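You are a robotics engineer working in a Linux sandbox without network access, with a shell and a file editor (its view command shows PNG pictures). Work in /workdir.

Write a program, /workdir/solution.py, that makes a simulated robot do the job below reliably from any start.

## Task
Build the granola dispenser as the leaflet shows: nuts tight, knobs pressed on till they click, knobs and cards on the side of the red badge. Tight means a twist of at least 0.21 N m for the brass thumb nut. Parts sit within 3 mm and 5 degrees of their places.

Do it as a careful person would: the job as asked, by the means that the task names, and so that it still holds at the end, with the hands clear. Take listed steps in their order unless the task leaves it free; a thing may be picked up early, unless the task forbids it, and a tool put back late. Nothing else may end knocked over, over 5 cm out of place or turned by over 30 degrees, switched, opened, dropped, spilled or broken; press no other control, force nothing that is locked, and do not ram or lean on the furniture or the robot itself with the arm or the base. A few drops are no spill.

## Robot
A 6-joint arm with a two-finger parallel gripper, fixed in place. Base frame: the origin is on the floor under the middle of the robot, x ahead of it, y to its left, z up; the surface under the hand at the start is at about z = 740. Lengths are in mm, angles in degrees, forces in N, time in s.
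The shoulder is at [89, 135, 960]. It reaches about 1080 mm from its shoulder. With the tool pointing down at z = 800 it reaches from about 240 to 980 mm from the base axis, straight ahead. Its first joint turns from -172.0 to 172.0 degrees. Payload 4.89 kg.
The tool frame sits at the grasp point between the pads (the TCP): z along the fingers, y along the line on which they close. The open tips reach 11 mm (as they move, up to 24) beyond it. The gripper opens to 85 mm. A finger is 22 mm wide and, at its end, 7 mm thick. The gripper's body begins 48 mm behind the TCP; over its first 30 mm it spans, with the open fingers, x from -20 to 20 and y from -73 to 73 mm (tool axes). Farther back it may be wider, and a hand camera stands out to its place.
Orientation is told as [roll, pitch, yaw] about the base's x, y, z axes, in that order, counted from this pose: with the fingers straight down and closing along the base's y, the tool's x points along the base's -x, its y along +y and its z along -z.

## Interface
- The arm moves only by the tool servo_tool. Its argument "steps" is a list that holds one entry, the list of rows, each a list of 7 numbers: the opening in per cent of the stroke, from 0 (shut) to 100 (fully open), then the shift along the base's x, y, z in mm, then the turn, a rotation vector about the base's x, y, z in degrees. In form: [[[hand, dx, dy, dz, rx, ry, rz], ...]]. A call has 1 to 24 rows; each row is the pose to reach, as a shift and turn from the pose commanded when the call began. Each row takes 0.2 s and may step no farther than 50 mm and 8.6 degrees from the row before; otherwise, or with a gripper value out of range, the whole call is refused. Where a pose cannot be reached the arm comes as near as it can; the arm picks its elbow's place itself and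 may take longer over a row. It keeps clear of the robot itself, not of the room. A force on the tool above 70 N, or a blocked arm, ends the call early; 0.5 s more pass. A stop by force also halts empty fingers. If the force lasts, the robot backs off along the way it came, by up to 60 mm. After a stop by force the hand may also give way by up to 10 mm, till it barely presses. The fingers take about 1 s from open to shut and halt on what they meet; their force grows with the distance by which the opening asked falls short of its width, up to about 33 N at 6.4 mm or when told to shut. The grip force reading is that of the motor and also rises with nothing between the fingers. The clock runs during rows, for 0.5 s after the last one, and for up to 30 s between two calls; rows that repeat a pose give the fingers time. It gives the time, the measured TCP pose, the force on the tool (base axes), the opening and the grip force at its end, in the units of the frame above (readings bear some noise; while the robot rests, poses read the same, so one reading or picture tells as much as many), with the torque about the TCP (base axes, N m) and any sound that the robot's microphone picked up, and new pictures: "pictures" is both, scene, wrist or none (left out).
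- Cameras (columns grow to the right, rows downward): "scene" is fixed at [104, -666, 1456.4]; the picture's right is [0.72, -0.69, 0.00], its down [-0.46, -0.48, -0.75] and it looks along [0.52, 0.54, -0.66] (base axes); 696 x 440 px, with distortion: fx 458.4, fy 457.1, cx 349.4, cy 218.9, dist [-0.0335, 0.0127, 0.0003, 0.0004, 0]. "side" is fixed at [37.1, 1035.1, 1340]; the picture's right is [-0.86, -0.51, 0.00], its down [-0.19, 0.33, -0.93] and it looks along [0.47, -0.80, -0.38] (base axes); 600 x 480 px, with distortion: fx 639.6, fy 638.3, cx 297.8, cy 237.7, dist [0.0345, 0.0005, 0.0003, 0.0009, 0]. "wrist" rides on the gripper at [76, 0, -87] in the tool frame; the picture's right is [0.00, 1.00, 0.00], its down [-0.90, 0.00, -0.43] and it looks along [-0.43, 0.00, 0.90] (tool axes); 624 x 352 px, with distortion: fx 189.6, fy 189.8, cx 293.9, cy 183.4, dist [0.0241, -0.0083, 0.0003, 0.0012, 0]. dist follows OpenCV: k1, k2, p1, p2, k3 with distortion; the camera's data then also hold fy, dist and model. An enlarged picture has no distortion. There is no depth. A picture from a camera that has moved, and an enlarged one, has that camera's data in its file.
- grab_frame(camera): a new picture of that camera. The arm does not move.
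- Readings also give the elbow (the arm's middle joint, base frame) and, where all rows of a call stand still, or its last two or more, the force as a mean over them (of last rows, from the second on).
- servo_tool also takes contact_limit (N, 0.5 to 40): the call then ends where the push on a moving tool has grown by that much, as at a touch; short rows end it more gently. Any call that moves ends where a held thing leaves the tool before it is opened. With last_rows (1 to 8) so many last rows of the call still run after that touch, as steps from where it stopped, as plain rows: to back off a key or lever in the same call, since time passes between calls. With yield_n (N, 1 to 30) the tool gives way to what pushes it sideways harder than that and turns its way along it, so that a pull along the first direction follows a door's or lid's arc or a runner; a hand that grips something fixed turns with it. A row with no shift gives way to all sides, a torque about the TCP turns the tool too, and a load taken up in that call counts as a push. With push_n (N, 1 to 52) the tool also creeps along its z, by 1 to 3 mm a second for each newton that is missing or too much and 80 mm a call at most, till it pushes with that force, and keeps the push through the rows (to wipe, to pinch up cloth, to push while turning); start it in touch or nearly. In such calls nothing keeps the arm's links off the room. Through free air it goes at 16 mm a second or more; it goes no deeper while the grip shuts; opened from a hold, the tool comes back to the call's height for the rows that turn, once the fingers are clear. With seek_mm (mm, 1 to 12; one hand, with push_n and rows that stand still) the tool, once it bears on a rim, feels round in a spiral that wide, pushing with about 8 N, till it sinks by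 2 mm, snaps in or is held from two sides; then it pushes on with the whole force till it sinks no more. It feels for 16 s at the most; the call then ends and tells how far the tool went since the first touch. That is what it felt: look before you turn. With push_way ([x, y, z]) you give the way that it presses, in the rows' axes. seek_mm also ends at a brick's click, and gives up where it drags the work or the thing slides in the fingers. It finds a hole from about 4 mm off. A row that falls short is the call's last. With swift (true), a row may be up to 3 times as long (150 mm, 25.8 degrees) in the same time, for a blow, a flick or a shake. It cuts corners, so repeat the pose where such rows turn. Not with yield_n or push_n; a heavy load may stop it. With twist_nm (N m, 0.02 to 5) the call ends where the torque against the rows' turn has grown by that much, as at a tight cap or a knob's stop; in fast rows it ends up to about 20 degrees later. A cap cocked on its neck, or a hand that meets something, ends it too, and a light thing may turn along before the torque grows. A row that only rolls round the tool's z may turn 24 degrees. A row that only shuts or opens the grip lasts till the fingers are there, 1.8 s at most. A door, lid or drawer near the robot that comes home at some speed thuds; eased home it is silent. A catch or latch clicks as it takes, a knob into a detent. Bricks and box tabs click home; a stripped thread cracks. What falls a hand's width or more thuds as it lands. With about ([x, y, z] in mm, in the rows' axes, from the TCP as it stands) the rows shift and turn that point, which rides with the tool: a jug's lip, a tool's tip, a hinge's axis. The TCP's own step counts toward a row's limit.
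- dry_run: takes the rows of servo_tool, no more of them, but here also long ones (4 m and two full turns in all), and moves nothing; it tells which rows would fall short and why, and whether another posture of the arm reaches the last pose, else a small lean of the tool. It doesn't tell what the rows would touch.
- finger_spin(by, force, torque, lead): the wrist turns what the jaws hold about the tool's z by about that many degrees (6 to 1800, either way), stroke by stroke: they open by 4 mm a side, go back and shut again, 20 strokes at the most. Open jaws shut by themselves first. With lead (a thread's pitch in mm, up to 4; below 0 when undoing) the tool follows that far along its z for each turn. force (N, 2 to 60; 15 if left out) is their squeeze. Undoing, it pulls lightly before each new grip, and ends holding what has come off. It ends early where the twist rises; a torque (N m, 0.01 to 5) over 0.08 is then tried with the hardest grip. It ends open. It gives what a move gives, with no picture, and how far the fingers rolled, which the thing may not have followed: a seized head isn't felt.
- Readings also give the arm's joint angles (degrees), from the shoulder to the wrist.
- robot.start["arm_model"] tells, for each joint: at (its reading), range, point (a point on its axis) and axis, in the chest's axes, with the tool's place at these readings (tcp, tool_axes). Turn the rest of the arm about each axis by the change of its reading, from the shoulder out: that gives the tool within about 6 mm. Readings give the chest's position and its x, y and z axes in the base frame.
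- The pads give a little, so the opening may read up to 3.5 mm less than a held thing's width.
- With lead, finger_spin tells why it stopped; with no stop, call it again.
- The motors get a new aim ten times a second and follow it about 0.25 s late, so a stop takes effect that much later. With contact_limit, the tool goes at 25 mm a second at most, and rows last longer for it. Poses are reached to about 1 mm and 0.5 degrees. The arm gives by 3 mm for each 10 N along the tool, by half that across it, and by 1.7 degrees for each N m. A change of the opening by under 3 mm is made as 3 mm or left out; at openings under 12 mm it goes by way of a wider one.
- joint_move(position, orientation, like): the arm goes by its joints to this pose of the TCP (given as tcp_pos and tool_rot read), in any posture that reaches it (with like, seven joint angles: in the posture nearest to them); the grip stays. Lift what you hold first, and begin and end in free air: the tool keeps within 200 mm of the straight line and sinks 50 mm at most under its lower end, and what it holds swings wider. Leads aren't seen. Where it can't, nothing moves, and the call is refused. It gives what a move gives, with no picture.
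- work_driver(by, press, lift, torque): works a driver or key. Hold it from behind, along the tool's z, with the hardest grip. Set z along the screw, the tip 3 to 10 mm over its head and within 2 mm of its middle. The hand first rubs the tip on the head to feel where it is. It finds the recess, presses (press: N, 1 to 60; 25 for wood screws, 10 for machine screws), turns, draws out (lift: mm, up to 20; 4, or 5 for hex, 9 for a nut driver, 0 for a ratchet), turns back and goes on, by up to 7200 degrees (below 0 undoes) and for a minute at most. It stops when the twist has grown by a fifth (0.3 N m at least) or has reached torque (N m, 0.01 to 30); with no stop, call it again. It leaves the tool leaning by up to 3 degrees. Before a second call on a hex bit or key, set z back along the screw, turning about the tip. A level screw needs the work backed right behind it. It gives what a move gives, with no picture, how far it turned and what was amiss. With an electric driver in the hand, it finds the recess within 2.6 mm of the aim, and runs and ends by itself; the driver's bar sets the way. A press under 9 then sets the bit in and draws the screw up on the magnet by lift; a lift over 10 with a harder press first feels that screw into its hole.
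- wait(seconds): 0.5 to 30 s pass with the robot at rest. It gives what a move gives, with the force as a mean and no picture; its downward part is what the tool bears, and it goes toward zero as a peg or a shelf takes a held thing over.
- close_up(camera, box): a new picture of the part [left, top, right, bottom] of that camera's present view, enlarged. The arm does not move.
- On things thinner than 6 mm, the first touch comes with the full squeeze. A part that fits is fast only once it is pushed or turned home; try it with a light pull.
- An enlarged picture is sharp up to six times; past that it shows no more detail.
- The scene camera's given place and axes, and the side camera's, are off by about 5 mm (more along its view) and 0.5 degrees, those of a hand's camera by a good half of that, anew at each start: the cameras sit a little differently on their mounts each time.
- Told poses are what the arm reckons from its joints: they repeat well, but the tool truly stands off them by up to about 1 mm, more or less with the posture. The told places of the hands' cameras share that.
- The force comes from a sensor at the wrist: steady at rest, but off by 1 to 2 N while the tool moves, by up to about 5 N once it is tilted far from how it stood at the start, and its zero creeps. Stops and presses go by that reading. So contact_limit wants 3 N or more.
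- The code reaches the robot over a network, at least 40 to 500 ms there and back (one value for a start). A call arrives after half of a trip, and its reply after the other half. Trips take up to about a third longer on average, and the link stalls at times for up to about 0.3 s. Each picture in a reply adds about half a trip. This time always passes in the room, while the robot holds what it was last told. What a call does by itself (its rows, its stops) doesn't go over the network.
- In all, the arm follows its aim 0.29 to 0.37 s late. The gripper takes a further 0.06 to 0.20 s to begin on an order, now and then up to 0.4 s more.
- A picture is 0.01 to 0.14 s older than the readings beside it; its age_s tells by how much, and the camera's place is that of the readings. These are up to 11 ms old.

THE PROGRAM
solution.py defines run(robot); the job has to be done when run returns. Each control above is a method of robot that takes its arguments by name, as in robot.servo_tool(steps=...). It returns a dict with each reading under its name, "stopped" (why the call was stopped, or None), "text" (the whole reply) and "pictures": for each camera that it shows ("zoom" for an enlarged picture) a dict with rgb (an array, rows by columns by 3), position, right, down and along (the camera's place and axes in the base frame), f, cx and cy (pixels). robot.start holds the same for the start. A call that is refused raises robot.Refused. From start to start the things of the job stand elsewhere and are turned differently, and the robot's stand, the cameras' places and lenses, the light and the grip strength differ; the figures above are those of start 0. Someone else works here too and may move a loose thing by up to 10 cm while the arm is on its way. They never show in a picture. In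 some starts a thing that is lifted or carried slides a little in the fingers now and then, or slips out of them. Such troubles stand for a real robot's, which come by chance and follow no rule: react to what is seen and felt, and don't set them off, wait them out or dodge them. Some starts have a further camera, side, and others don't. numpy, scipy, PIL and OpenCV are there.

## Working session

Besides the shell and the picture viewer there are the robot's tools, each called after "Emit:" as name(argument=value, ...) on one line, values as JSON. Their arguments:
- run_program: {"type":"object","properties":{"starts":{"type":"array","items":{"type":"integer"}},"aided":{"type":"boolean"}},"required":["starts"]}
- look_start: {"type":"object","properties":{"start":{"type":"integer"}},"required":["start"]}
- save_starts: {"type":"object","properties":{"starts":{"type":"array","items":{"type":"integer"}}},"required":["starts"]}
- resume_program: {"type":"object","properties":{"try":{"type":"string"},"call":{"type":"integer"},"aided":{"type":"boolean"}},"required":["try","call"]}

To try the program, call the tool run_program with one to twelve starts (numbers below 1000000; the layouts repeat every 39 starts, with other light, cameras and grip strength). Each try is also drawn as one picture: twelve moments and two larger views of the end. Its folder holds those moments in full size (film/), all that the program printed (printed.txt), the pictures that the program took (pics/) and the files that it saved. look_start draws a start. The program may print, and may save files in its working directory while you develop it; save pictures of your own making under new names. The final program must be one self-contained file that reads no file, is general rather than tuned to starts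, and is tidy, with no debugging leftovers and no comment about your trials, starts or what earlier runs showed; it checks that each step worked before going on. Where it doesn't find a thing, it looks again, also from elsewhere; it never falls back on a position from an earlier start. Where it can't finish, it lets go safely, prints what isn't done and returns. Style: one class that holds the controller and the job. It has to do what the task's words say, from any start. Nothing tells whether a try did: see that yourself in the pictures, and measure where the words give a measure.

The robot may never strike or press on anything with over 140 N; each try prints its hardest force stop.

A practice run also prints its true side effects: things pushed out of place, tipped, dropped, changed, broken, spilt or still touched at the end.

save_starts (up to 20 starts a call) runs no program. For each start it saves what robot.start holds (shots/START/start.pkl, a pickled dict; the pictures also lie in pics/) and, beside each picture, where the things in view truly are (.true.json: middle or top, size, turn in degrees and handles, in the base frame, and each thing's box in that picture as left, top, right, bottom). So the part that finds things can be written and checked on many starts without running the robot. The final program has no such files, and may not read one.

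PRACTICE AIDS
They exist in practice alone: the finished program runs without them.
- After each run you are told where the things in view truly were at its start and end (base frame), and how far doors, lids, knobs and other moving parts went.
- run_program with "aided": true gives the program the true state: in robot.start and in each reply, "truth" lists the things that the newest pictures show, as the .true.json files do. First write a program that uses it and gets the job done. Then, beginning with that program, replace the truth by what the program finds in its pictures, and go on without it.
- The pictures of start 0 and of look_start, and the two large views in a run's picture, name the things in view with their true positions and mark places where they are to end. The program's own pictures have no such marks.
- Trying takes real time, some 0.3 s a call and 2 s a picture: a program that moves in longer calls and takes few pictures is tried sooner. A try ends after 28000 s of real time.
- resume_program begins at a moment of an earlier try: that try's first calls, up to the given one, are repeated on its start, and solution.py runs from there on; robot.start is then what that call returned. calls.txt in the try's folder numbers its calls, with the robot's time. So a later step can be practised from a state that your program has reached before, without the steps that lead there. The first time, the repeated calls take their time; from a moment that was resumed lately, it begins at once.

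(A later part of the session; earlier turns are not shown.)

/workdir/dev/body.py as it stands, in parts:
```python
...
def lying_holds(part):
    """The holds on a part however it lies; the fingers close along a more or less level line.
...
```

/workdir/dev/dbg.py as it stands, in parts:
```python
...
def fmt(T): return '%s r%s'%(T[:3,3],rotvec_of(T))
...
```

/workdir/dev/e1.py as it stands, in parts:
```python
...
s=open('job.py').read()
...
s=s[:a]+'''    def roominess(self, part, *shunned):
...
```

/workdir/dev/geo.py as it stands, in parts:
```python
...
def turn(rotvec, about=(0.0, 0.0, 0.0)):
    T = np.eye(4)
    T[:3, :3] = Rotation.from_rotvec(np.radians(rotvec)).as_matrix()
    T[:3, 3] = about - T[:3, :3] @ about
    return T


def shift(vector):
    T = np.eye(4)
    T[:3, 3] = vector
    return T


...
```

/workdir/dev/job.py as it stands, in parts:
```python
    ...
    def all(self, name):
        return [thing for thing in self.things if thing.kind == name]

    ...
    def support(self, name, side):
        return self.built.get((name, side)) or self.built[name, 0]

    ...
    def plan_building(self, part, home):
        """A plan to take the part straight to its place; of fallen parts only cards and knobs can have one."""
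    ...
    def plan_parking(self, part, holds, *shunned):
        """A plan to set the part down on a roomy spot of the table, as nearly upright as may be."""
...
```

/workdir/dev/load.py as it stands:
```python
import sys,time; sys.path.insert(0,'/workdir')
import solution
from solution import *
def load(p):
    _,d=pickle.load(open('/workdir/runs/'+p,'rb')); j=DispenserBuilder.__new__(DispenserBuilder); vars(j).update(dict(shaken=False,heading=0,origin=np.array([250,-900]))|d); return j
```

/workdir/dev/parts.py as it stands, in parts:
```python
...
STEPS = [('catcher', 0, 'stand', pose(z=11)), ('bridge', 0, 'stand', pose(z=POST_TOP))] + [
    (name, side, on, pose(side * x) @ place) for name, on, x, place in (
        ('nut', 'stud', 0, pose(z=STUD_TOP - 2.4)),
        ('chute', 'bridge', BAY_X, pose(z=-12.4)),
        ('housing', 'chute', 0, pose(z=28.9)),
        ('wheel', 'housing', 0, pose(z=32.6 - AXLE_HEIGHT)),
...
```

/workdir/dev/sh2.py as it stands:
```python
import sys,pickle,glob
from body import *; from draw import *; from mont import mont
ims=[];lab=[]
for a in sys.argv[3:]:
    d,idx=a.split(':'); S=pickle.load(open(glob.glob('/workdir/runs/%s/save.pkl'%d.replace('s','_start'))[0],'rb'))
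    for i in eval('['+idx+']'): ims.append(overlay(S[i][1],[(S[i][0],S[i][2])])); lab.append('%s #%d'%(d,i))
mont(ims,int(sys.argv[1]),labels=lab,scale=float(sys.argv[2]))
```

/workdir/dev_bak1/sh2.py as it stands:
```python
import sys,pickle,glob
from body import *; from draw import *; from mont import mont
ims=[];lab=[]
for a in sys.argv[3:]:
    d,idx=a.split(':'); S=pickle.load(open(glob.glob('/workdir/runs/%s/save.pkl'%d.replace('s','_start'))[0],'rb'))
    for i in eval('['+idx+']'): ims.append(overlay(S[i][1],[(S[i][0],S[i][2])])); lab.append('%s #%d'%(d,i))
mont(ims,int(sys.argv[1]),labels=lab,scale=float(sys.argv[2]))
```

Emit:
run_program(starts=[111,128,137,140,125,130])

```text
start 111: the program ran to its end; ended at 2437 s after 749 calls; force stops 0; side effects: none; picture: runs/050_start111/film.png
truly, at the start (base frame, mm): crumb catcher middle [520.0, 12.0, 748.0], turned 93.0 degrees; wooden bridge middle [616.0, 19.0, 745.0], turned -87.0 degrees; dispenser chute middle [666.0, 237.0, 758.0], turned 23.0 degrees; wheel housing middle [511.0, 268.0, 770.0], turned -97.0 degrees; hopper seal middle [495.0, 419.0, 747.0], turned 95.0 degrees; clear hopper middle [790.0, 232.0, 792.0], turned -90.0 degrees; hopper lid middle [770.0, 391.0, 754.0], turned 25.0 degrees; paddle wheel middle [557.0, 195.0, 759.0], turned -93.0 degrees; orange granola card middle [523.0, -429.0, 771.0], turned -86.0 degrees; dispenser chute middle [647.0, -188.0, 758.0], turned -96.0 degrees; wheel housing middle [821.0, -364.0, 770.0], turned -114.0 degrees; hopper seal middle [713.0, -280.0, 747.0], turned -93.0 degrees; clear hopper middle [921.0, -179.0, 792.0], turned -15.0 degrees; hopper lid middle [665.0, -445.0, 754.0], turned 31.0 degrees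; paddle wheel middle [537.0, -208.0, 759.0], turned -69.0 degrees; teal muesli card middle [567.0, -426.0, 771.0], turned -86.0 degrees
truly, at the end (base frame, mm): crumb catcher middle [746.0, 0.0, 759.0], turned 90.0 degrees; wooden bridge middle [745.0, 1.0, 843.0], turned -90.0 degrees; dispenser chute middle [745.0, 53.0, 844.0], turned -90.0 degrees; wheel housing middle [745.0, 53.0, 885.0], turned -91.0 degrees; hopper seal middle [495.0, 419.0, 747.0], turned 95.0 degrees; clear hopper middle [790.0, 232.0, 792.0], turned -90.0 degrees; hopper lid middle [770.0, 391.0, 754.0], turned 25.0 degrees; paddle wheel middle [733.0, 53.0, 888.0], turned 88.0 degrees; orange granola card middle [523.0, -429.0, 771.0], turned -86.0 degrees; dispenser chute middle [745.0, -51.0, 844.0], turned -179.0 degrees; wheel housing middle [746.0, -51.0, 885.0], turned -89.0 degrees; hopper seal middle [713.0, -280.0, 747.0], turned -93.0 degrees; clear hopper middle [921.0, -179.0, 792.0], turned -15.0 degrees; hopper lid middle [665.0, -445.0, 754.0], turned 31.0 degrees; paddle wheel middle [709.0, -103.0, 784.0], turned -68.0 degrees; teal muesli card middle [567.0, -426.0, 771.0], turned -86.0 degrees
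While fitting the catcher: the catcher slipped out of the fingers.
While fitting the nut: the nut slipped out of the fingers.
While fitting the wheel: the wheel slipped out of the fingers.
While fitting the wheel: the wheel slipped out of the fingers.
While fitting the wheel: the wheel could not be picked up.
While fitting the wheel: the wheel could not be picked up.
While fitting the wheel: the wheel could not be picked up.
Stopped: the wheel could not be fitted.
Not done: right wheel, left knob, right knob, left seal, right seal, left hopper, right hopper, left card, right card, left lid, right lid.

start 128: the program ran to its end; ended at 3210 s after 1133 calls; force stops 0; side effects: none; picture: runs/050_start128/film.png
truly, at the start (base frame, mm): crumb catcher middle [904.0, -37.0, 748.0], turned 89.0 degrees; wooden bridge middle [785.0, -58.0, 745.0], turned 86.0 degrees; dispenser chute middle [692.0, -268.0, 758.0], turned 15.0 degrees; wheel housing middle [782.0, -366.0, 770.0], turned -5.0 degrees; hopper seal middle [750.0, -465.0, 747.0], turned 132.0 degrees; clear hopper middle [593.0, -268.0, 792.0], turned 179.0 degrees; hopper lid middle [627.0, -411.0, 754.0], turned 88.0 degrees; paddle wheel middle [818.0, -248.0, 759.0], turned 85.0 degrees; orange granola card middle [874.0, 340.0, 771.0], turned 75.0 degrees; dispenser chute middle [643.0, 169.0, 758.0], turned 98.0 degrees; wheel housing middle [702.0, 275.0, 770.0], turned 90.0 degrees; hopper seal middle [693.0, 397.0, 747.0], turned 93.0 degrees; clear hopper middle [520.0, 188.0, 792.0], turned -34.0 degrees; hopper lid middle [577.0, 367.0, 754.0], turned -5.0 degrees; paddle wheel middle [814.0, 185.0, 759.0], turned 87.0 degrees; teal muesli card middle [832.0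, 351.0, 771.0], turned 75.0 degrees
truly, at the end (base frame, mm): crumb catcher middle [656.0, -50.0, 759.0], turned 90.0 degrees; wooden bridge middle [656.0, -50.0, 843.0], turned 90.0 degrees; dispenser chute middle [655.0, -102.0, 844.0], turned -90.0 degrees; wheel housing middle [655.0, -102.0, 885.0], turned -90.0 degrees; hopper seal middle [655.0, -102.0, 917.0], turned -180.0 degrees; clear hopper middle [779.0, -244.0, 786.0], turned 96.0 degrees; hopper lid middle [627.0, -411.0, 754.0], turned 88.0 degrees; paddle wheel middle [665.0, -102.0, 888.0], turned 90.0 degrees; orange granola card middle [874.0, 340.0, 771.0], turned 75.0 degrees; dispenser chute middle [656.0, 2.0, 844.0], turned 0.0 degrees; wheel housing middle [656.0, 2.0, 885.0], turned 89.0 degrees; hopper seal middle [657.0, 2.0, 917.0], turned 89.0 degrees; clear hopper middle [520.0, 188.0, 792.0], turned -34.0 degrees; hopper lid middle [577.0, 367.0, 754.0], turned -5.0 degrees; paddle wheel middle [666.0, 3.0, 888.0], turned 89.0 degrees; teal muesli card middle [832.0, 351.0, 771.0], turned 75.0 degrees
While fitting the catcher: the catcher slipped out of the fingers.
While fitting the housing: the housing slipped out of the fingers.
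While fitting the knob: the knob slipped out of the fingers.
While fitting the knob: no clear way for the arm.
While fitting the hopper: the hopper slipped out of the fingers.
While fitting the hopper: the hopper could not be picked up.
While fitting the hopper: the hopper could not be picked up.
While fitting the hopper: the hopper could not be picked up.
While fitting the hopper: the hopper could not be picked up.
While fitting the hopper: the hopper could not be picked up.
While fitting the hopper: the hopper could not be picked up.
While fitting the hopper: the hopper could not be picked up.
While fitting the hopper: the hopper could not be picked up.
While fitting the hopper: the hopper could not be picked up.
While fitting the hopper: the hopper could not be picked up.
While fitting the hopper: the hopper could not be picked up.
Stopped: the hopper could not be fitted.
Not done: left hopper, right hopper, left card, right card, left lid, right lid.

start 137: the program ran to its end; ended at 2694 s after 861 calls; force stops 0; side effects: none; picture: runs/050_start137/film.png
truly, at the start (base frame, mm): crumb catcher middle [449.0, -190.0, 748.0], turned -138.0 degrees; wooden bridge middle [527.0, -267.0, 745.0], turned 40.0 degrees; dispenser chute middle [768.0, -2.0, 758.0], turned -38.0 degrees; wheel housing middle [851.0, -95.0, 770.0], turned -127.0 degrees; hopper seal middle [909.0, -43.0, 747.0], turned -135.0 degrees; clear hopper middle [796.0, -225.0, 792.0], turned -151.0 degrees; hopper lid middle [947.0, -138.0, 754.0], turned 139.0 degrees; paddle wheel middle [686.0, -147.0, 759.0], turned -147.0 degrees; orange granola card middle [200.0, -462.0, 771.0], turned -135.0 degrees; dispenser chute middle [256.0, -584.0, 758.0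], turned 95.0 degrees; wheel housing middle [409.0, -511.0, 770.0], turned 86.0 degrees; hopper seal middle [162.0, -627.0, 747.0], turned -67.0 degrees; clear hopper middle [700.0, -627.0, 792.0], turned -46.0 degrees; hopper lid middle [378.0, -650.0, 754.0], turned 179.0 degrees; paddle wheel middle [325.0, -344.0, 759.0], turned -141.0 degrees; teal muesli card middle [231.0, -493.0, 771.0], turned -135.0 degrees
truly, at the end (base frame, mm): crumb catcher middle [634.0, -349.0, 759.0], turned -135.0 degrees; wooden bridge middle [634.0, -350.0, 843.0], turned 45.0 degrees; dispenser chute middle [670.0, -314.0, 844.0], turned 45.0 degrees; wheel housing middle [670.0, -313.0, 885.0], turned -135.0 degrees; hopper seal middle [670.0, -312.0, 917.0], turned 135.0 degrees; clear hopper middle [813.0, -272.0, 786.0], turned 136.0 degrees; hopper lid middle [947.0, -138.0, 754.0], turned 139.0 degrees; paddle wheel middle [663.0, -306.0, 888.0], turned -135.0 degrees; orange granola card middle [200.0, -462.0, 771.0], turned -135.0 degrees; dispenser chute middle [597.0, -386.0, 844.0], turned 45.0 degrees; wheel housing middle [597.0, -386.0, 885.0], turned 45.0 degrees; hopper seal middle [596.0, -385.0, 917.0], turned 45.0 degrees; clear hopper middle [700.0, -627.0, 792.0], turned -46.0 degrees; hopper lid middle [378.0, -650.0, 754.0], turned 179.0 degrees; paddle wheel middle [589.0, -379.0, 888.0], turned -135.0 degrees; teal muesli card middle [231.0, -493.0, 771.0], turned -135.0 degrees
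While fitting the catcher: the catcher slipped out of the fingers.
While fitting the bridge: the bridge slipped out of the fingers.
While fitting the hopper: the hopper could not be picked up.
While fitting the hopper: the hopper could not be picked up.
While fitting the hopper: the hopper slipped out of the fingers.
While fitting the hopper: the hopper could not be picked up.
While fitting the hopper: the hopper could not be picked up.
While fitting the hopper: the hopper could not be picked up.
While fitting the hopper: the hopper could not be picked up.
While fitting the hopper: the hopper could not be picked up.
While fitting the hopper: the hopper could not be picked up.
While fitting the hopper: the hopper could not be picked up.
While fitting the hopper: the hopper could not be picked up.
Stopped: the hopper could not be fitted.
Not done: left hopper, right hopper, left card, right card, left lid, right lid.

start 140: the program ran to its end; ended at 1338 s after 513 calls; force stops 0; side effects: gd wheel0 on the floor; picture: runs/050_start140/film.png
truly, at the start (base frame, mm): crumb catcher middle [708.0, -23.0, 748.0], turned -88.0 degrees; wooden bridge middle [810.0, -15.0, 745.0], turned -93.0 degrees; dispenser chute middle [947.0, 447.0, 758.0], turned -65.0 degrees; wheel housing middle [869.0, 191.0, 770.0], turned -60.0 degrees; hopper seal middle [773.0, 384.0, 747.0], turned 100.0 degrees; clear hopper middle [997.0, 210.0, 792.0], turned 21.0 degrees; hopper lid middle [1015.0, 344.0, 754.0], turned -88.0 degrees; paddle wheel middle [729.0, 191.0, 759.0], turned -94.0 degrees; orange granola card middle [727.0, -334.0, 771.0], turned -84.0 degrees; dispenser chute middle [1076.0, -295.0, 758.0], turned -94.0 degrees; wheel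 housing middle [682.0, -460.0, 770.0], turned 91.0 degrees; hopper seal middle [861.0, -444.0, 747.0], turned 29.0 degrees; clear hopper middle [893.0, -234.0, 792.0], turned -110.0 degrees; hopper lid middle [1039.0, -413.0, 754.0], turned 122.0 degrees; paddle wheel middle [734.0, -232.0, 759.0], turned -81.0 degrees; teal muesli card middle [771.0, -330.0, 771.0], turned -84.0 degrees
truly, at the end (base frame, mm): crumb catcher middle [945.0, -1.0, 759.0], turned -90.0 degrees; wooden bridge middle [946.0, 1.0, 843.0], turned -90.0 degrees; dispenser chute middle [947.0, 52.0, 844.0], turned 0.0 degrees; wheel housing middle [946.0, 52.0, 885.0], turned -90.0 degrees; hopper seal middle [773.0, 384.0, 747.0], turned 100.0 degrees; clear hopper middle [997.0, 210.0, 792.0], turned 21.0 degrees; hopper lid middle [1015.0, 344.0, 754.0], turned -88.0 degrees; paddle wheel middle [2.0, 1285.0, 19.0], turned -124.0 degrees; orange granola card middle [727.0, -334.0, 771.0], turned -84.0 degrees; dispenser chute middle [946.0, -51.0, 844.0], turned -91.0 degrees; wheel housing middle [945.0, -51.0, 885.0], turned 90.0 degrees; hopper seal middle [861.0, -444.0, 747.0], turned 29.0 degrees; clear hopper middle [893.0, -234.0, 792.0], turned -110.0 degrees; hopper lid middle [1039.0, -413.0, 754.0], turned 122.0 degrees; paddle wheel middle [734.0, -232.0, 759.0], turned -81.0 degrees; teal muesli card middle [771.0, -330.0, 771.0], turned -84.0 degrees
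While fitting the nut: the nut slipped out of the fingers.
While fitting the wheel: the wheel slipped out of the fingers.
Stopped: the wheel is not to be found.
Not done: left wheel, right wheel, left knob, right knob, left seal, right seal, left hopper, right hopper, left card, right card, left lid, right lid.

start 125: the program ran to its end; ended at 1702 s after 649 calls; force stops 0; side effects: none; picture: runs/050_start125/film.png
truly, at the start (base frame, mm): crumb catcher middle [556.0, -145.0, 748.0], turned -87.0 degrees; wooden bridge middle [668.0, -102.0, 745.0], turned -83.0 degrees; dispenser chute middle [729.0, 84.0, 758.0], turned -98.0 degrees; wheel housing middle [672.0, 198.0, 770.0], turned 2.0 degrees; hopper seal middle [689.0, 306.0, 747.0], turned 83.0 degrees; clear hopper middle [840.0, 147.0, 792.0], turned -71.0 degrees; hopper lid middle [812.0, 276.0, 754.0], turned -98.0 degrees; paddle wheel middle [607.0, 119.0, 759.0], turned -82.0 degrees; orange granola card middle [633.0, -502.0, 771.0], turned -52.0 degrees; dispenser chute middle [942.0, -164.0, 758.0], turned 91.0 degrees; wheel housing middle [753.0, -354.0, 770.0], turned -90.0 degrees; hopper seal middle [613.0, -609.0, 747.0], turned -103.0 degrees; clear hopper middle [902.0, -341.0, 792.0], turned -28.0 degrees; hopper lid middle [913.0, -510.0, 754.0], turned -53.0 degrees; paddle wheel middle [625.0, -310.0, 759.0], turned -94.0 degrees; teal muesli card middle [668.0, -475.0, 771.0], turned -52.0 degrees
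truly, at the end (base frame, mm): crumb catcher middle [796.0, -100.0, 759.0], turned -90.0 degrees; wooden bridge middle [795.0, -100.0, 843.0], turned -90.0 degrees; dispenser chute middle [795.0, -48.0, 844.0], turned -179.0 degrees; wheel housing middle [795.0, -49.0, 885.0], turned -89.0 degrees; hopper seal middle [689.0, 306.0, 747.0], turned 83.0 degrees; clear hopper middle [840.0, 147.0, 792.0], turned -71.0 degrees; hopper lid middle [812.0, 276.0, 754.0], turned -98.0 degrees; paddle wheel middle [792.0, -46.0, 894.0], turned -114.0 degrees; orange granola card middle [633.0, -502.0, 771.0], turned -52.0 degrees; dispenser chute middle [795.0, -153.0, 844.0], turned 0.0 degrees; wheel housing middle [795.0, -153.0, 885.0], turned -90.0 degrees; hopper seal middle [613.0, -609.0, 747.0], turned -103.0 degrees; clear hopper middle [902.0, -341.0, 792.0], turned -28.0 degrees; hopper lid middle [913.0, -510.0, 754.0], turned -53.0 degrees; paddle wheel middle [625.0, -310.0, 759.0], turned -94.0 degrees; teal muesli card middle [668.0, -475.0, 771.0], turned -52.0 degrees
While fitting the bridge: the bridge could not be picked up.
While fitting the bridge: the bridge slipped out of the fingers.
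While fitting the nut: the nut slipped out of the fingers.
While fitting the nut: the nut could not be picked up.
While fitting the wheel: the wheel slipped out of the fingers.
Stopped: the wheel is not to be found.
Not done: left wheel, right wheel, left knob, right knob, left seal, right seal, left hopper, right hopper, left card, right card, left lid, right lid.

start 130: the program ran to its end; ended at 1882 s after 679 calls; force stops 0; side effects: none; picture: runs/050_start130/film.png
truly, at the start (base frame, mm): crumb catcher middle [549.0, -14.0, 748.0], turned -90.0 degrees; wooden bridge middle [666.0, -22.0, 745.0], turned -87.0 degrees; dispenser chute middle [705.0, 195.0, 758.0], turned -95.0 degrees; wheel housing middle [849.0, 432.0, 770.0], turned 180.0 degrees; hopper seal middle [584.0, 371.0, 747.0], turned 147.0 degrees; clear hopper middle [819.0, 230.0, 792.0], turned -93.0 degrees; hopper lid middle [829.0, 340.0, 754.0], turned -88.0 degrees; paddle wheel middle [597.0, 212.0, 759.0], turned -116.0 degrees; orange granola card middle [565.0, -390.0, 771.0], turned -111.0 degrees; dispenser chute middle [716.0, -199.0, 758.0], turned -85.0 degrees; wheel housing middle [595.0, -283.0, 770.0], turned 175.0 degrees; hopper seal middle [784.0, -456.0, 747.0], turned 4.0 degrees; clear hopper middle [701.0, -299.0, 792.0], turned -90.0 degrees; hopper lid middle [919.0, -444.0, 754.0], turned -25.0 degrees; paddle wheel middle [613.0, -193.0, 759.0], turned -86.0 degrees; teal muesli card middle [606.0, -405.0, 771.0], turned -111.0 degrees
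truly, at the end (base frame, mm): crumb catcher middle [796.0, 0.0, 759.0], turned -90.0 degrees; wooden bridge middle [796.0, 0.0, 843.0], turned -90.0 degrees; dispenser chute middle [797.0, 53.0, 844.0], turned 180.0 degrees; wheel housing middle [797.0, 53.0, 885.0], turned 90.0 degrees; hopper seal middle [584.0, 371.0, 747.0], turned 147.0 degrees; clear hopper middle [819.0, 230.0, 792.0], turned -93.0 degrees; hopper lid middle [829.0, 340.0, 754.0], turned -88.0 degrees; paddle wheel middle [786.0, 52.0, 888.0], turned -91.0 degrees; orange granola card middle [565.0, -390.0, 771.0], turned -111.0 degrees; dispenser chute middle [795.0, -52.0, 844.0], turned 180.0 degrees; wheel housing middle [795.0, -53.0, 885.0], turned 89.0 degrees; hopper seal middle [784.0, -456.0, 747.0], turned 4.0 degrees; clear hopper middle [701.0, -299.0, 792.0], turned -90.0 degrees; hopper lid middle [919.0, -444.0, 754.0], turned -25.0 degrees; paddle wheel middle [784.0, -52.0, 888.0], turned -91.0 degrees; teal muesli card middle [606.0, -405.0, 771.0], turned -111.0 degrees
While fitting the chute: the chute slipped out of the fingers.
While fitting the chute: the chute slipped out of the fingers.
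While fitting the knob: the knob slipped out of the fingers.
While fitting the knob: the knob slipped out of the fingers.
Stopped: the knob is out of reach.
Not done: right knob, left seal, right seal, left hopper, right hopper, left card, right card, left lid, right lid.
```

```bash
cd /workdir/dev && rm -f DROP; f(){ grep -vE 'in hand|sighting|measure nut|studs apart|grasp off' ../runs/050_start$1/log.txt | awk -v a=$2 -v b=$3 '$1>=a && $1<=b' | cut -c1-175; }; grep -n DROPPED ../runs/050_start{128,137}/log.txt | cut -c18-100; n=$(grep 'DROPPED hopper' ../runs/050_start128/log.txt | awk '{print $1}'); f 128 $n $((n+100)); echo; n=$(grep 'checkpoint hopper -1' ../runs/050_start137/log.txt | awk '{print $1}'); f 137 $n $((n+190))
```

```text
128/log.txt:15:  79 DROPPED catcher [656.59 -50.81 887.83]
128/log.txt:165: 306 DROPPED housing [702.6  194.02 885.1 ]
128/log.txt:267: 513 DROPPED knob [ 728.12 -147.97  974.94]
128/log.txt:403: 771 DROPPED hopper [ 631.49 -203.5   936.87]
137/log.txt:15:  79 DROPPED catcher [ 592.28 -314.37  881.96]
137/log.txt:68: 177 DROPPED bridge [ 534.81 -271.76  881.36]
137/log.txt:375: 618 DROPPED hopper [ 753.75 -318.99  944.74]
 771 DROPPED hopper [ 631.49 -203.5   936.87]
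 774 TROUBLE the hopper slipped out of the fingers
 774 look for hopper [ 631.3  -203.72  936.66] r[ -0.15  -0.23 138.15]
 794    confirm hopper 4 [ 751.76 -199.14  785.56] r[ 89.11 -53.66  89.21] #217
 798 TAKE hopper [ 751.76 -199.14  785.56] r[ 89.11 -53.66  89.21] lean 0 -> 30 to tilt 60 [454.21 491.26] cost 41.1 PARK width 39.4 t 2197.0
 802    measure hopper moved [-0.    0.46  0.09] r[0.01 0.   0.  ] 0.39 #220
 805    measure hopper moved [-0.    0.37  0.15] r[0.03 0.   0.  ] 0.35 #221
 807 TROUBLE the hopper could not be picked up
 807 look for hopper [ 751.4  -199.44  785.56] r[ 89.11 -53.66  89.21]
 827    confirm hopper 4 [ 751.93 -199.05  785.3 ] r[ 89.01 -53.92  89.35] #222
 831 TAKE hopper [ 751.93 -199.05  785.3 ] r[ 89.01 -53.92  89.35] lean 0 -> 30 to tilt 60 [454.21 491.26] cost 71.2 PARK width 39.4 t 2298.3
 835    measure hopper moved [ 0.    0.8  -0.13] r[ 0.11 -0.    0.  ] 0.39 #225
 838    measure hopper moved [-0.    0.01  0.14] r[-0.01  0.   -0.  ] 0.35 #226
 840 TROUBLE the hopper could not be picked up
 840 look for hopper [ 751.17 -199.3   785.3 ] r[ 89.09 -53.85  89.42]
 860    confirm hopper 4 [ 751.94 -198.99  785.65] r[ 89.04 -53.86  89.43] #227
 864 TAKE hopper [ 751.94 -198.99  785.65] r[ 89.04 -53.86  89.43] lean 0 -> 30 to tilt 60 [454.21 491.26] cost 101.2 PARK width 39.4 t 2398.0
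 868    measure hopper moved [0.   0.62 0.02] r[ 0. -0.  0.] 0.39 #230
 871    measure hopper moved [-0.    0.18  0.24] r[-0.02  0.   -0.  ] 0.37 #231

 546    measure seal moved [0.08 0.05 0.  ] r[ 0.    0.   -0.17] 0.8 #206
 546 checkpoint hopper -1
 546 TAKE hopper [ 798.23 -228.53  739.76] r[  -0.     -0.   -150.81] lean 0 -> 0 to tilt 0 [ 671.25 -312.99] cost 0.9  width 3 t 1672.8
 549    measure hopper moved [8.11 7.45 0.  ] r[0.   0.   2.57] 0.11 #207
 549 TROUBLE the hopper could not be picked up
 549 look for hopper [ 798.23 -228.53  739.76] r[  -0.     -0.   -150.81]
 569    confirm hopper 4 [ 876.83 -253.51  740.25] r[ -0.02  -0.12 119.08] #208
 573 TAKE hopper [ 876.83 -253.51  739.76] r[  -0.     -0.   -150.92] lean 0 -> 0 to tilt 0 [ 671.25 -312.99] cost 0.7  width 3 t 1760.7
 576    measure hopper moved [0.08 0.78 0.  ] r[0.   0.   0.05] 0.53 #211
 579    measure hopper moved [0.01 0.04 0.  ] r[0.   0.   0.09] 0.53 #212
 581 TROUBLE the hopper could not be picked up
 581 look for hopper [ 877.15 -254.28  739.76] r[ 0.    0.   29.21]
 601    confirm hopper 4 [ 876.79 -253.54  740.18] r[   0.11    0.04 -150.93] #213
 605 TAKE hopper [ 876.79 -253.54  739.76] r[  -0.     -0.   -150.93] lean 0 -> 0 to tilt 0 [ 671.25 -312.99] cost 0.7  width 3 t 1858.1
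 608    measure hopper moved [-0.09  0.68  0.  ] r[ 0.    0.   -0.02] 0.55 #216
 611    measure hopper moved [0.16 0.29 0.  ] r[0.  0.  0.2] 0.51 #217
 614    grip 2.9 24.1 [ 0.2 -1.3  0.4]
 615    measure hopper moved [-0.87 -0.07  0.  ] r[ 0.    0.   -0.03] 0.5 #218
 618 DROPPED hopper [ 753.75 -318.99  944.74]
 621 TROUBLE the hopper slipped out of the fingers
 621 look for hopper [ 753.73 -318.94  944.76] r[   0.01   -0.03 -139.53]
 641    confirm hopper 4 [ 845.61 -343.27  755.41] r[-56.89  31.89 110.49] #220
 645 DRAG hopper [ 814.02 -299.04  877.57] r[  0.     0.   -41.39] [-20.84 118.18   0.  ]
 647    stop touch [ 0.5 -1.   1.8]
 648    dragged [ 793.2 -180.8  855.1] r[ -0.04  -0.1  -41.4 ] [ 0.5 -1.3  0. ]
 649 look for hopper [ 824.79 -225.04  755.41] r[-56.89  31.89 110.49]
 669    confirm hopper 4 [ 834.83 -320.17  785.98] r[-89.73  53.21  90.08] #223
 669 TAKE hopper [ 834.83 -320.17  785.98] r[-89.73  53.21  90.08] lean 0 -> 30 to tilt 60 [ 778.94 -104.31] cost 37.9 PARK width 39.4 t 2053.9
 671    measure hopper moved [ 0.    0.3  -0.04] r[ 0.1 -0.  -0. ] 0.36 #224
 671 TROUBLE the hopper could not be picked up
 671 look for hopper [ 834.83 -320.17  785.98] r[-89.73  53.21  90.08]
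 691    confirm hopper 4 [ 834.95 -320.07  785.9 ] r[-89.85  52.92  89.9 ] #225
 695 TAKE hopper [ 834.95 -320.07  785.9 ] r[-89.85  52.92  89.9 ] lean 0 -> 30 to tilt 60 [ 778.94 -104.31] cost 37.9 PARK width 39.4 t 2148.5
 698    measure hopper moved [-0.    0.66  0.08] r[ 0.28  0.   -0.  ] 0.37 #228
 698 TROUBLE the hopper could not be picked up
 698 look for hopper [ 834.95 -320.07  785.9 ] r[-89.85  52.92  89.9 ]
 718    confirm hopper 4 [ 835.   -320.1   786.09] r[-89.89  52.89  89.91] #229
 722 TAKE hopper [ 835.   -320.1   786.09] r[-89.89  52.89  89.91] lean 0 -> 30 to tilt 60 [ 778.94 -104.31] cost 37.9 PARK width 39.4 t 2237.0
 725    measure hopper moved [-0.    0.5  -0.08] r[ 0.27  0.   -0.  ] 0.37 #232
 725 TROUBLE the hopper could not be picked up
 725 look for hopper [ 835.   -320.1   786.09] r[-89.89  52.89  89.91]
```

```bash
cd /workdir/dev && f(){ grep -vE 'in hand|sighting|measure nut|studs apart|grasp off|look for' ../runs/050_start$1/log.txt | awk -v a=$2 '$1>=a' | cut -c1-165 | head -$3; }; for a in "111 wheel 44" "140 wheel 4" "125 wheel 8" "130 knob 22"; do set -- $a; n=$(grep "TROUBLE the $2 slipped" ../runs/050_start$1/log.txt | head -1 | awk '{print $1-4}'); echo "== $1"; f $1 $n $3; done
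```

```text
== 111
 359 DROPPED wheel [678.89 105.14 937.65]
 362 TROUBLE the wheel slipped out of the fingers
 382    confirm wheel 4 [625.61  85.71 778.08] r[ -58.9  -169.95   -0.11] #103
 393    measure housing moved [-0.01 -0.06  0.  ] r[0.   0.   0.02] 0.73 #106
 393 TAKE wheel [625.54  85.78 739.43] r[  0.     0.   -38.23] lean 0 -> 0 to tilt 0 [744.5   53.12] cost 9.5  width 16 t 1246.5
 396    measure wheel moved [1.05 0.52 0.  ] r[0.  0.  0.3] 0.71 #107
 399    measure wheel moved [0.1 0.3 0. ] r[ 0.    0.   -0.27] 0.71 #108
 402    grip 16.0 33.6 [ 0.2 -0.9  1.3]
 403    measure wheel moved [-0.92 -0.09  0.  ] r[0.   0.   2.99] 0.56 #109
 412    stop touch [ 0.  -0.2  1.3]
 412    short [-0.09  0.04  0.92] [-0.3  0.2  0.3]
 416    measure wheel moved [0.01 0.43 0.  ] r[0. 0. 0.] 0.67 #115
 416 checkpoint wheel 1
 422    measure housing moved [-0.71 -0.12  0.  ] r[ 0.   0.  -0.1] 0.7 #116
 422 TAKE wheel [ 545.28 -204.5   739.43] r[  0.     0.   -69.58] lean 0 -> 0 to tilt 0 [745.83 -51.91] cost 9.7  width 16 t 1316.5
 425    measure wheel moved [0.86 1.99 0.  ] r[0.   0.   0.07] 0.74 #117
 428    measure wheel moved [-0.2   0.25  0.  ] r[ 0.    0.   -0.13] 0.75 #118
 431    grip 16.0 34.1 [-0.2 -1.1  0.2]
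 432    measure wheel moved [1.35 0.14 0.  ] r[ 0.   0.  -0.3] 0.59 #119
 435 DROPPED wheel [702.02 -85.43 937.06]
 438 TROUBLE the wheel slipped out of the fingers
 458    confirm wheel 4 [760.   -56.39 874.24] r[-15.06 -38.78   3.38] #121
 467    confirm wheel 4 [ 708.8  -105.77  762.17] r[ 19.65 -23.63 -66.2 ] #122
 472 TAKE wheel [ 707.66 -102.99  761.97] r[ 24.67 -15.74 -64.15] lean 30 -> 2 to tilt 0 [605.7 252.4] cost 5.1 PARK width 16 t 1448.3
 475    measure wheel moved [-1.72 -1.35  0.71] r[ 0.   -0.61 -1.16] 0.36 #125
 475 TROUBLE the wheel could not be picked up
 497    confirm wheel 4 [ 690.29 -107.46  795.88] r[-131.81   88.27  -31.28] #126
 502 DRAG wheel [692.17 -90.33 827.5 ] r[  0.93 -59.99   1.62] [-45.   -77.94   0.  ]
 504    stop touch [-0.1 -0.3  0.8]
 505    dragged [ 647.  -168.1  857.4] r[  0.93 -59.99   1.5 ] [-0.2 -0.1  1.1]
 527    confirm wheel 4 [ 708.92 -105.85  762.03] r[ 19.56 -23.83 -66.16] #129
 527 TAKE wheel [ 707.77 -103.07  761.81] r[ 24.57 -15.94 -64.12] lean 30 -> 2 to tilt 0 [605.7 252.4] cost 5.1 PARK width 16 t 1623.6
 531    measure wheel moved [ 0.83 -1.63  0.86] r[-0.   -0.77 -1.47] 0.36 #130
 531 TROUBLE the wheel could not be picked up
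 553    confirm wheel 4 [ 708.79 -105.76  762.09] r[-25.94 -21.71 109.57] #131
 558 DRAG wheel [692.33 -90.62 827.39] r[  0.92 -60.     1.6 ] [-45.   -77.94   0.  ]
 560    stop touch [ 1.  -0.6  1.6]
 561    dragged [ 647.  -168.1  859. ] r[  0.96 -59.79   1.47] [ 0.6 -0.1  1.4]
 583    confirm wheel 4 [ 690.13 -107.87  796.11] r[-131.7    88.13  -30.78] #134
 583 DRAG wheel [691.94 -90.44 827.64] r[  0.93 -60.     1.61] [-45.   -77.94   0.  ]
 586    stop touch [ 0.5 -1.1  2. ]
 587    dragged [ 646.9 -168.4  859.3] r[  1.06 -59.99   1.52] [ 0.  -0.4  1.8]
 609    confirm wheel 4 [ 708.58 -105.35  762.08] r[-25.01 -22.27 109.74] #135
 609 DRAG wheel [692.29 -90.49 827.42] r[  0.93 -60.     1.61] [-45.   -77.94   0.  ]
== 140
 335 DROPPED wheel [762.52 177.12 906.46]
 338 TROUBLE the wheel slipped out of the fingers
== 125
 446 DROPPED wheel [796.85 -48.66 947.83]
 449 TROUBLE the wheel slipped out of the fingers
 469    confirm wheel 4 [791.02 -47.4  871.26] r[-6.39 21.82 -2.14] #120
 535    confirm wheel 4 [784.99 -70.12 876.06] r[ 4.25 18.36 84.92] #121
 602    confirm wheel 4 [786.67 -30.43 863.51] r[ -0.77  -2.56 101.21] #122
== 130
 489    stop stopped in row 19: the held thing left the tool; the commanded pose is now the measured one [-0.8 -1.   0.1] heard: thud
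 492 TROUBLE the knob slipped out of the fingers
 512    confirm knob 4 [695.41 370.47 739.06] r[ 0.19 -0.33 -4.86] #149
 519    measure wheel moved [ 0.12 -0.   -0.23] r[0. 0. 0.] 0.69 #152
 520 TAKE knob [695.41 370.47 738.97] r[ 0.    0.   -4.86] lean 45 -> 45 to tilt 90 [752.89  53.37] cost 5.9  width 34.5 t 1507.8
 523    measure knob moved [-0.48 -0.26  0.  ] r[0. 0. 0.] 0.8 #153
 526    measure knob moved [-0.11 -0.37  0.  ] r[0. 0. 0.] 0.84 #154
 529    grip 33.4 32.6 [-0.9 -1.9  1.3]
 530    measure knob moved [-0.59 -0.12  0.  ] r[0. 0. 0.] 0.84 #155
 540    stop touch [-0.7  1.6  0. ] heard: snap
 540    short [-0.26  0.19 -3.64] [-0.8 -0.2  0. ]
 541    back [ 0.25 -0.11 -1.54] [-0.1  1.   1. ]
 544 checkpoint knob 1
 552    measure wheel moved [ 0.1  -0.    0.98] r[0. 0. 0.] 0.59 #171
 553 TAKE knob [ 808.14 -258.71  738.97] r[0. 0. 0.] lean 40 -> 50 to tilt 90 [752.18 -51.7 ] cost 8.6  width 34.5 t 1580.5
 555    measure knob moved [-0.42  0.75  0.  ] r[0. 0. 0.] 0.81 #172
 558    measure knob moved [-0.2  -0.03  0.  ] r[0. 0. 0.] 0.79 #173
 561    grip 33.4 33.3 [-0.5 -1.7  2. ]
 562    measure knob moved [-0.58  0.33  0.  ] r[0. 0. 0.] 0.86 #174
 566 DROPPED knob [711.22 -51.57 912.78]
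 569 TROUBLE the knob slipped out of the fingers
 589    confirm knob 4 [476.91 -53.88 757.44] r[59.94 60.23 74.8 ] #176
```

```bash
cd /workdir/dev && python3 sh2.py 3 0.66 050s111:122,125,126 050s125:120,121 050s130:176; grep -E 'sighting|confirm' ../runs/050_start125/log.txt | awk '$1>=449 && $1<=470' | cut -c1-150; python3 why.py 050_start130/ck_tr569.pkl knob '[476.91,-53.88,757.44]' '[59.94,60.23,74.8]' | cut -c1-600
```

```text
 469    sighting wheel 30 range(120, 148, 4) [798.18 -55.93 888.96] tilt 23 share 0.38 colour 0.66 merit 0.8
 469    sighting wheel 30 range(120, 148, 4) [795.52 -31.42 887.86] tilt 9 share 0.34 colour 0.28 merit 0.1
 469    sighting wheel 30 range(120, 148, 4) [793.83 -68.43 911.41] tilt 162 share 0.22 colour 0.23 merit -1.1
 469    confirm wheel 4 [791.02 -47.4  871.26] r[-6.39 21.82 -2.14] #120
 469    sighting wheel 280 range(0, 16, 4) [787.01 -13.01 792.18] tilt 95 share 0.27 colour 0.50 merit -0.6
 469    sighting wheel 280 range(0, 16, 4) [ 638.41 -290.69  755.31] tilt 172 share 0.22 colour 0.21 merit -0.9
 469    sighting wheel 280 range(0, 16, 4) [ 629.99 -282.3   784.52] tilt 114 share 0.30 colour 0.44 merit -1.3
 469    sighting wheel 130 range(16, 290, 4) [799.36 -84.91 876.86] tilt 24 share 0.28 colour 0.37 merit -0.3
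 469    sighting wheel 130 range(16, 290, 4) [785.68 -69.79 892.33] tilt 46 share 0.26 colour 0.33 merit -0.6
 469    sighting wheel 130 range(16, 290, 4) [ 785.88 -102.    863.44] tilt 27 share 0.23 colour 0.43 merit -1.3
[476.91 -53.88 757.44] r[59.94 60.23 74.8 ] [0.98 0.   0.21]
[('seal', 583, 370), ('seal', 783, -457), ('stand', 795, 0), ('lid', 829, 339), ('lid', 918, -444), ('holder', 584, -397), ('hopper', 823, 229), ('hopper', 705, -299), ('easel', 927, 210), ('leaflet', 939, 212), ('stranger', 639, -726), ('stranger', 747, -885), ('stranger', 770, -685), ('stranger', 953, -725), ('card', 564, -390), ('card', 605, -405)]
Counter({(34.5, 'ok'): 327, (34.5, 'reach0'): 202, (34.5, 'pads-table0'): 163, (34.5, 'arm-wheel0'): 71, (34.5, 'reach3'): 18, (34.5, 'reach1'): 14, (34.5, 'reach4'): 14, (34.5, 'hand-table0'): 1})
```

View /tmp/a.png

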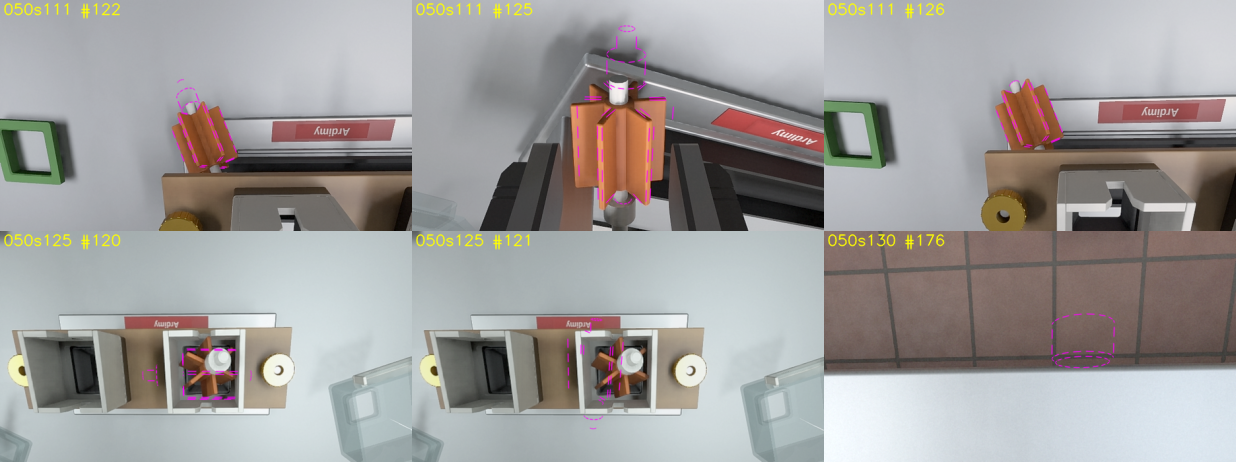

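```bash
cd /workdir/dev && tail -12 ../runs/050_start130/log.txt | cut -c1-150; cat > f2.py <<'E'
from why import *
j=load('050_start130/ck_tr569.pkl'); p=[t for t in j.all('knob') if t.doubtful][0]; p.doubtful=False; p.T=shift([476.91,-53.88,757.44])@turn(np.array([59.94,60.23,74.8]))
H=lying_holds(p); t=time.time(); pl=j.plan_parking(p,H); print(pl and (fmt(pl.goal),pl.total),time.time()-t,p.parked,[(t.built,t.doubtful,t.T[:3,3]) for t in j.all('knob')])
name,side,on,place=[s for s in STEPS if s[:2]==('knob',1)][0]
pl=j.plan_building(p,j.support(on,side).T@place); print(pl and pl.total)
E
python3 f2.py
```

```text
 666    confirm knob 3 [1188.35  341.91  763.28] r[ 85.09 -92.96 -55.12] #180
 671    sighting knob 30 range(0, 28, 4) [ 937.84 -793.68  762.77] tilt 115 share 0.46 colour 0.45 merit 4.5
 671    sighting knob 30 range(0, 28, 4) [ 933.07 -816.86  758.45] tilt 103 share 0.31 colour 0.10 merit 0.0
 671    sighting knob 30 range(0, 28, 4) [ 910.5  -770.71  761.67] tilt 133 share 0.27 colour 0.18 merit -0.4
 671    confirm knob 2 [ 932.83 -800.29  766.61] r[ 41.54 129.96  81.87] #181
 674    sighting knob 30 range(0, 28, 4) [1140.63  465.09  769.49] tilt 132 share 0.69 colour 0.64 merit 15.0
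 674    sighting knob 30 range(0, 28, 4) [1140.17  437.79  758.85] tilt 47 share 0.66 colour 0.60 merit 10.8
 674    sighting knob 30 range(0, 28, 4) [1157.5   413.53  764.03] tilt 74 share 0.38 colour 0.61 merit 3.2
 674    confirm knob 1 [1147.41  464.59  775.63] r[  95.65 -103.54  -45.44] #182
 676    measure nut moved [-0.   -0.14  0.  ] r[0. 0. 0.] 0.87 #183
 678    measure nut moved [0.03 0.12 0.  ] r[0. 0. 0.] 0.88 #184
 678    studs apart 229.88202204378732
('[587.15 234.9  756.19] r[69.28 69.28 69.28]', np.float64(2.4671927768101862)) 0.16327548027038574 False [(True, False, array([752.89,  53.25, 887.03])), (False, False, array([476.91, -53.88, 757.44]))]
5.202680595670764
```

```bash
cd /workdir/dev && wc -l geo.py parts.py body.py find.py ctl.py job.py dbg.py && cat mk.sh build.py && ls
```

```text
   359 geo.py
   204 parts.py
   242 body.py
   310 find.py
   249 ctl.py
   624 job.py
    62 dbg.py
  2050 total
cd /workdir/dev; python3 build.py geo.py parts.py body.py find.py ctl.py job.py dbg.py
import sys,re
out=''
for f in sys.argv[1:]:
    s=open('/workdir/dev/'+f).read()
    s=re.sub(r'^from (geo|parts|body|ctl|find|job) import \*\n+','',s,flags=re.M)
    out+=('\n' if s.startswith('    ') else '\n\n' if out else '')+s
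open('/workdir/solution.py','w').write(out)
compile(out,'s','exec')
C0.pkl
DROP_
EXP_drop.py
EXP_flip.py
MODE
an.py
bak44
bak45
body.py
build.py
calib0.py
chk.py
col.pkl
col.py
ctl.py
dbg.py
det.py
dims.py
draw.py
e1.py
e2.py
e3.py
e4.py
f2.py
f3.py
fall.py
feas.py
find.py
found.pkl
ft.py
ft2.py
ft3.py
ft4.py
geo.py
hf.py
ih.py
ih2.py
ih3.py
ih4.py
job.py
kn.py
leaf.py
leaf2.py
lf.py
lf2.py
lg.sh
lg2.sh
load.py
mc.py
mk.sh
models.py
mont.py
parts.py
plan.py
pr.py
r1.py
r2.py
r3.py
rect.py
sd.py
sh2.py
showsave.py
st.py
sub.py
sv.py
t1.py
t10.py
t11.py
t12.py
t13.py
t14.py
t2.py
t20.py
t21.py
t22.py
t3.py
t4.py
t5.py
t6.py
t7.py
t8.py
t9.py
tri.py
truth.py
why.py
world.pkl
```

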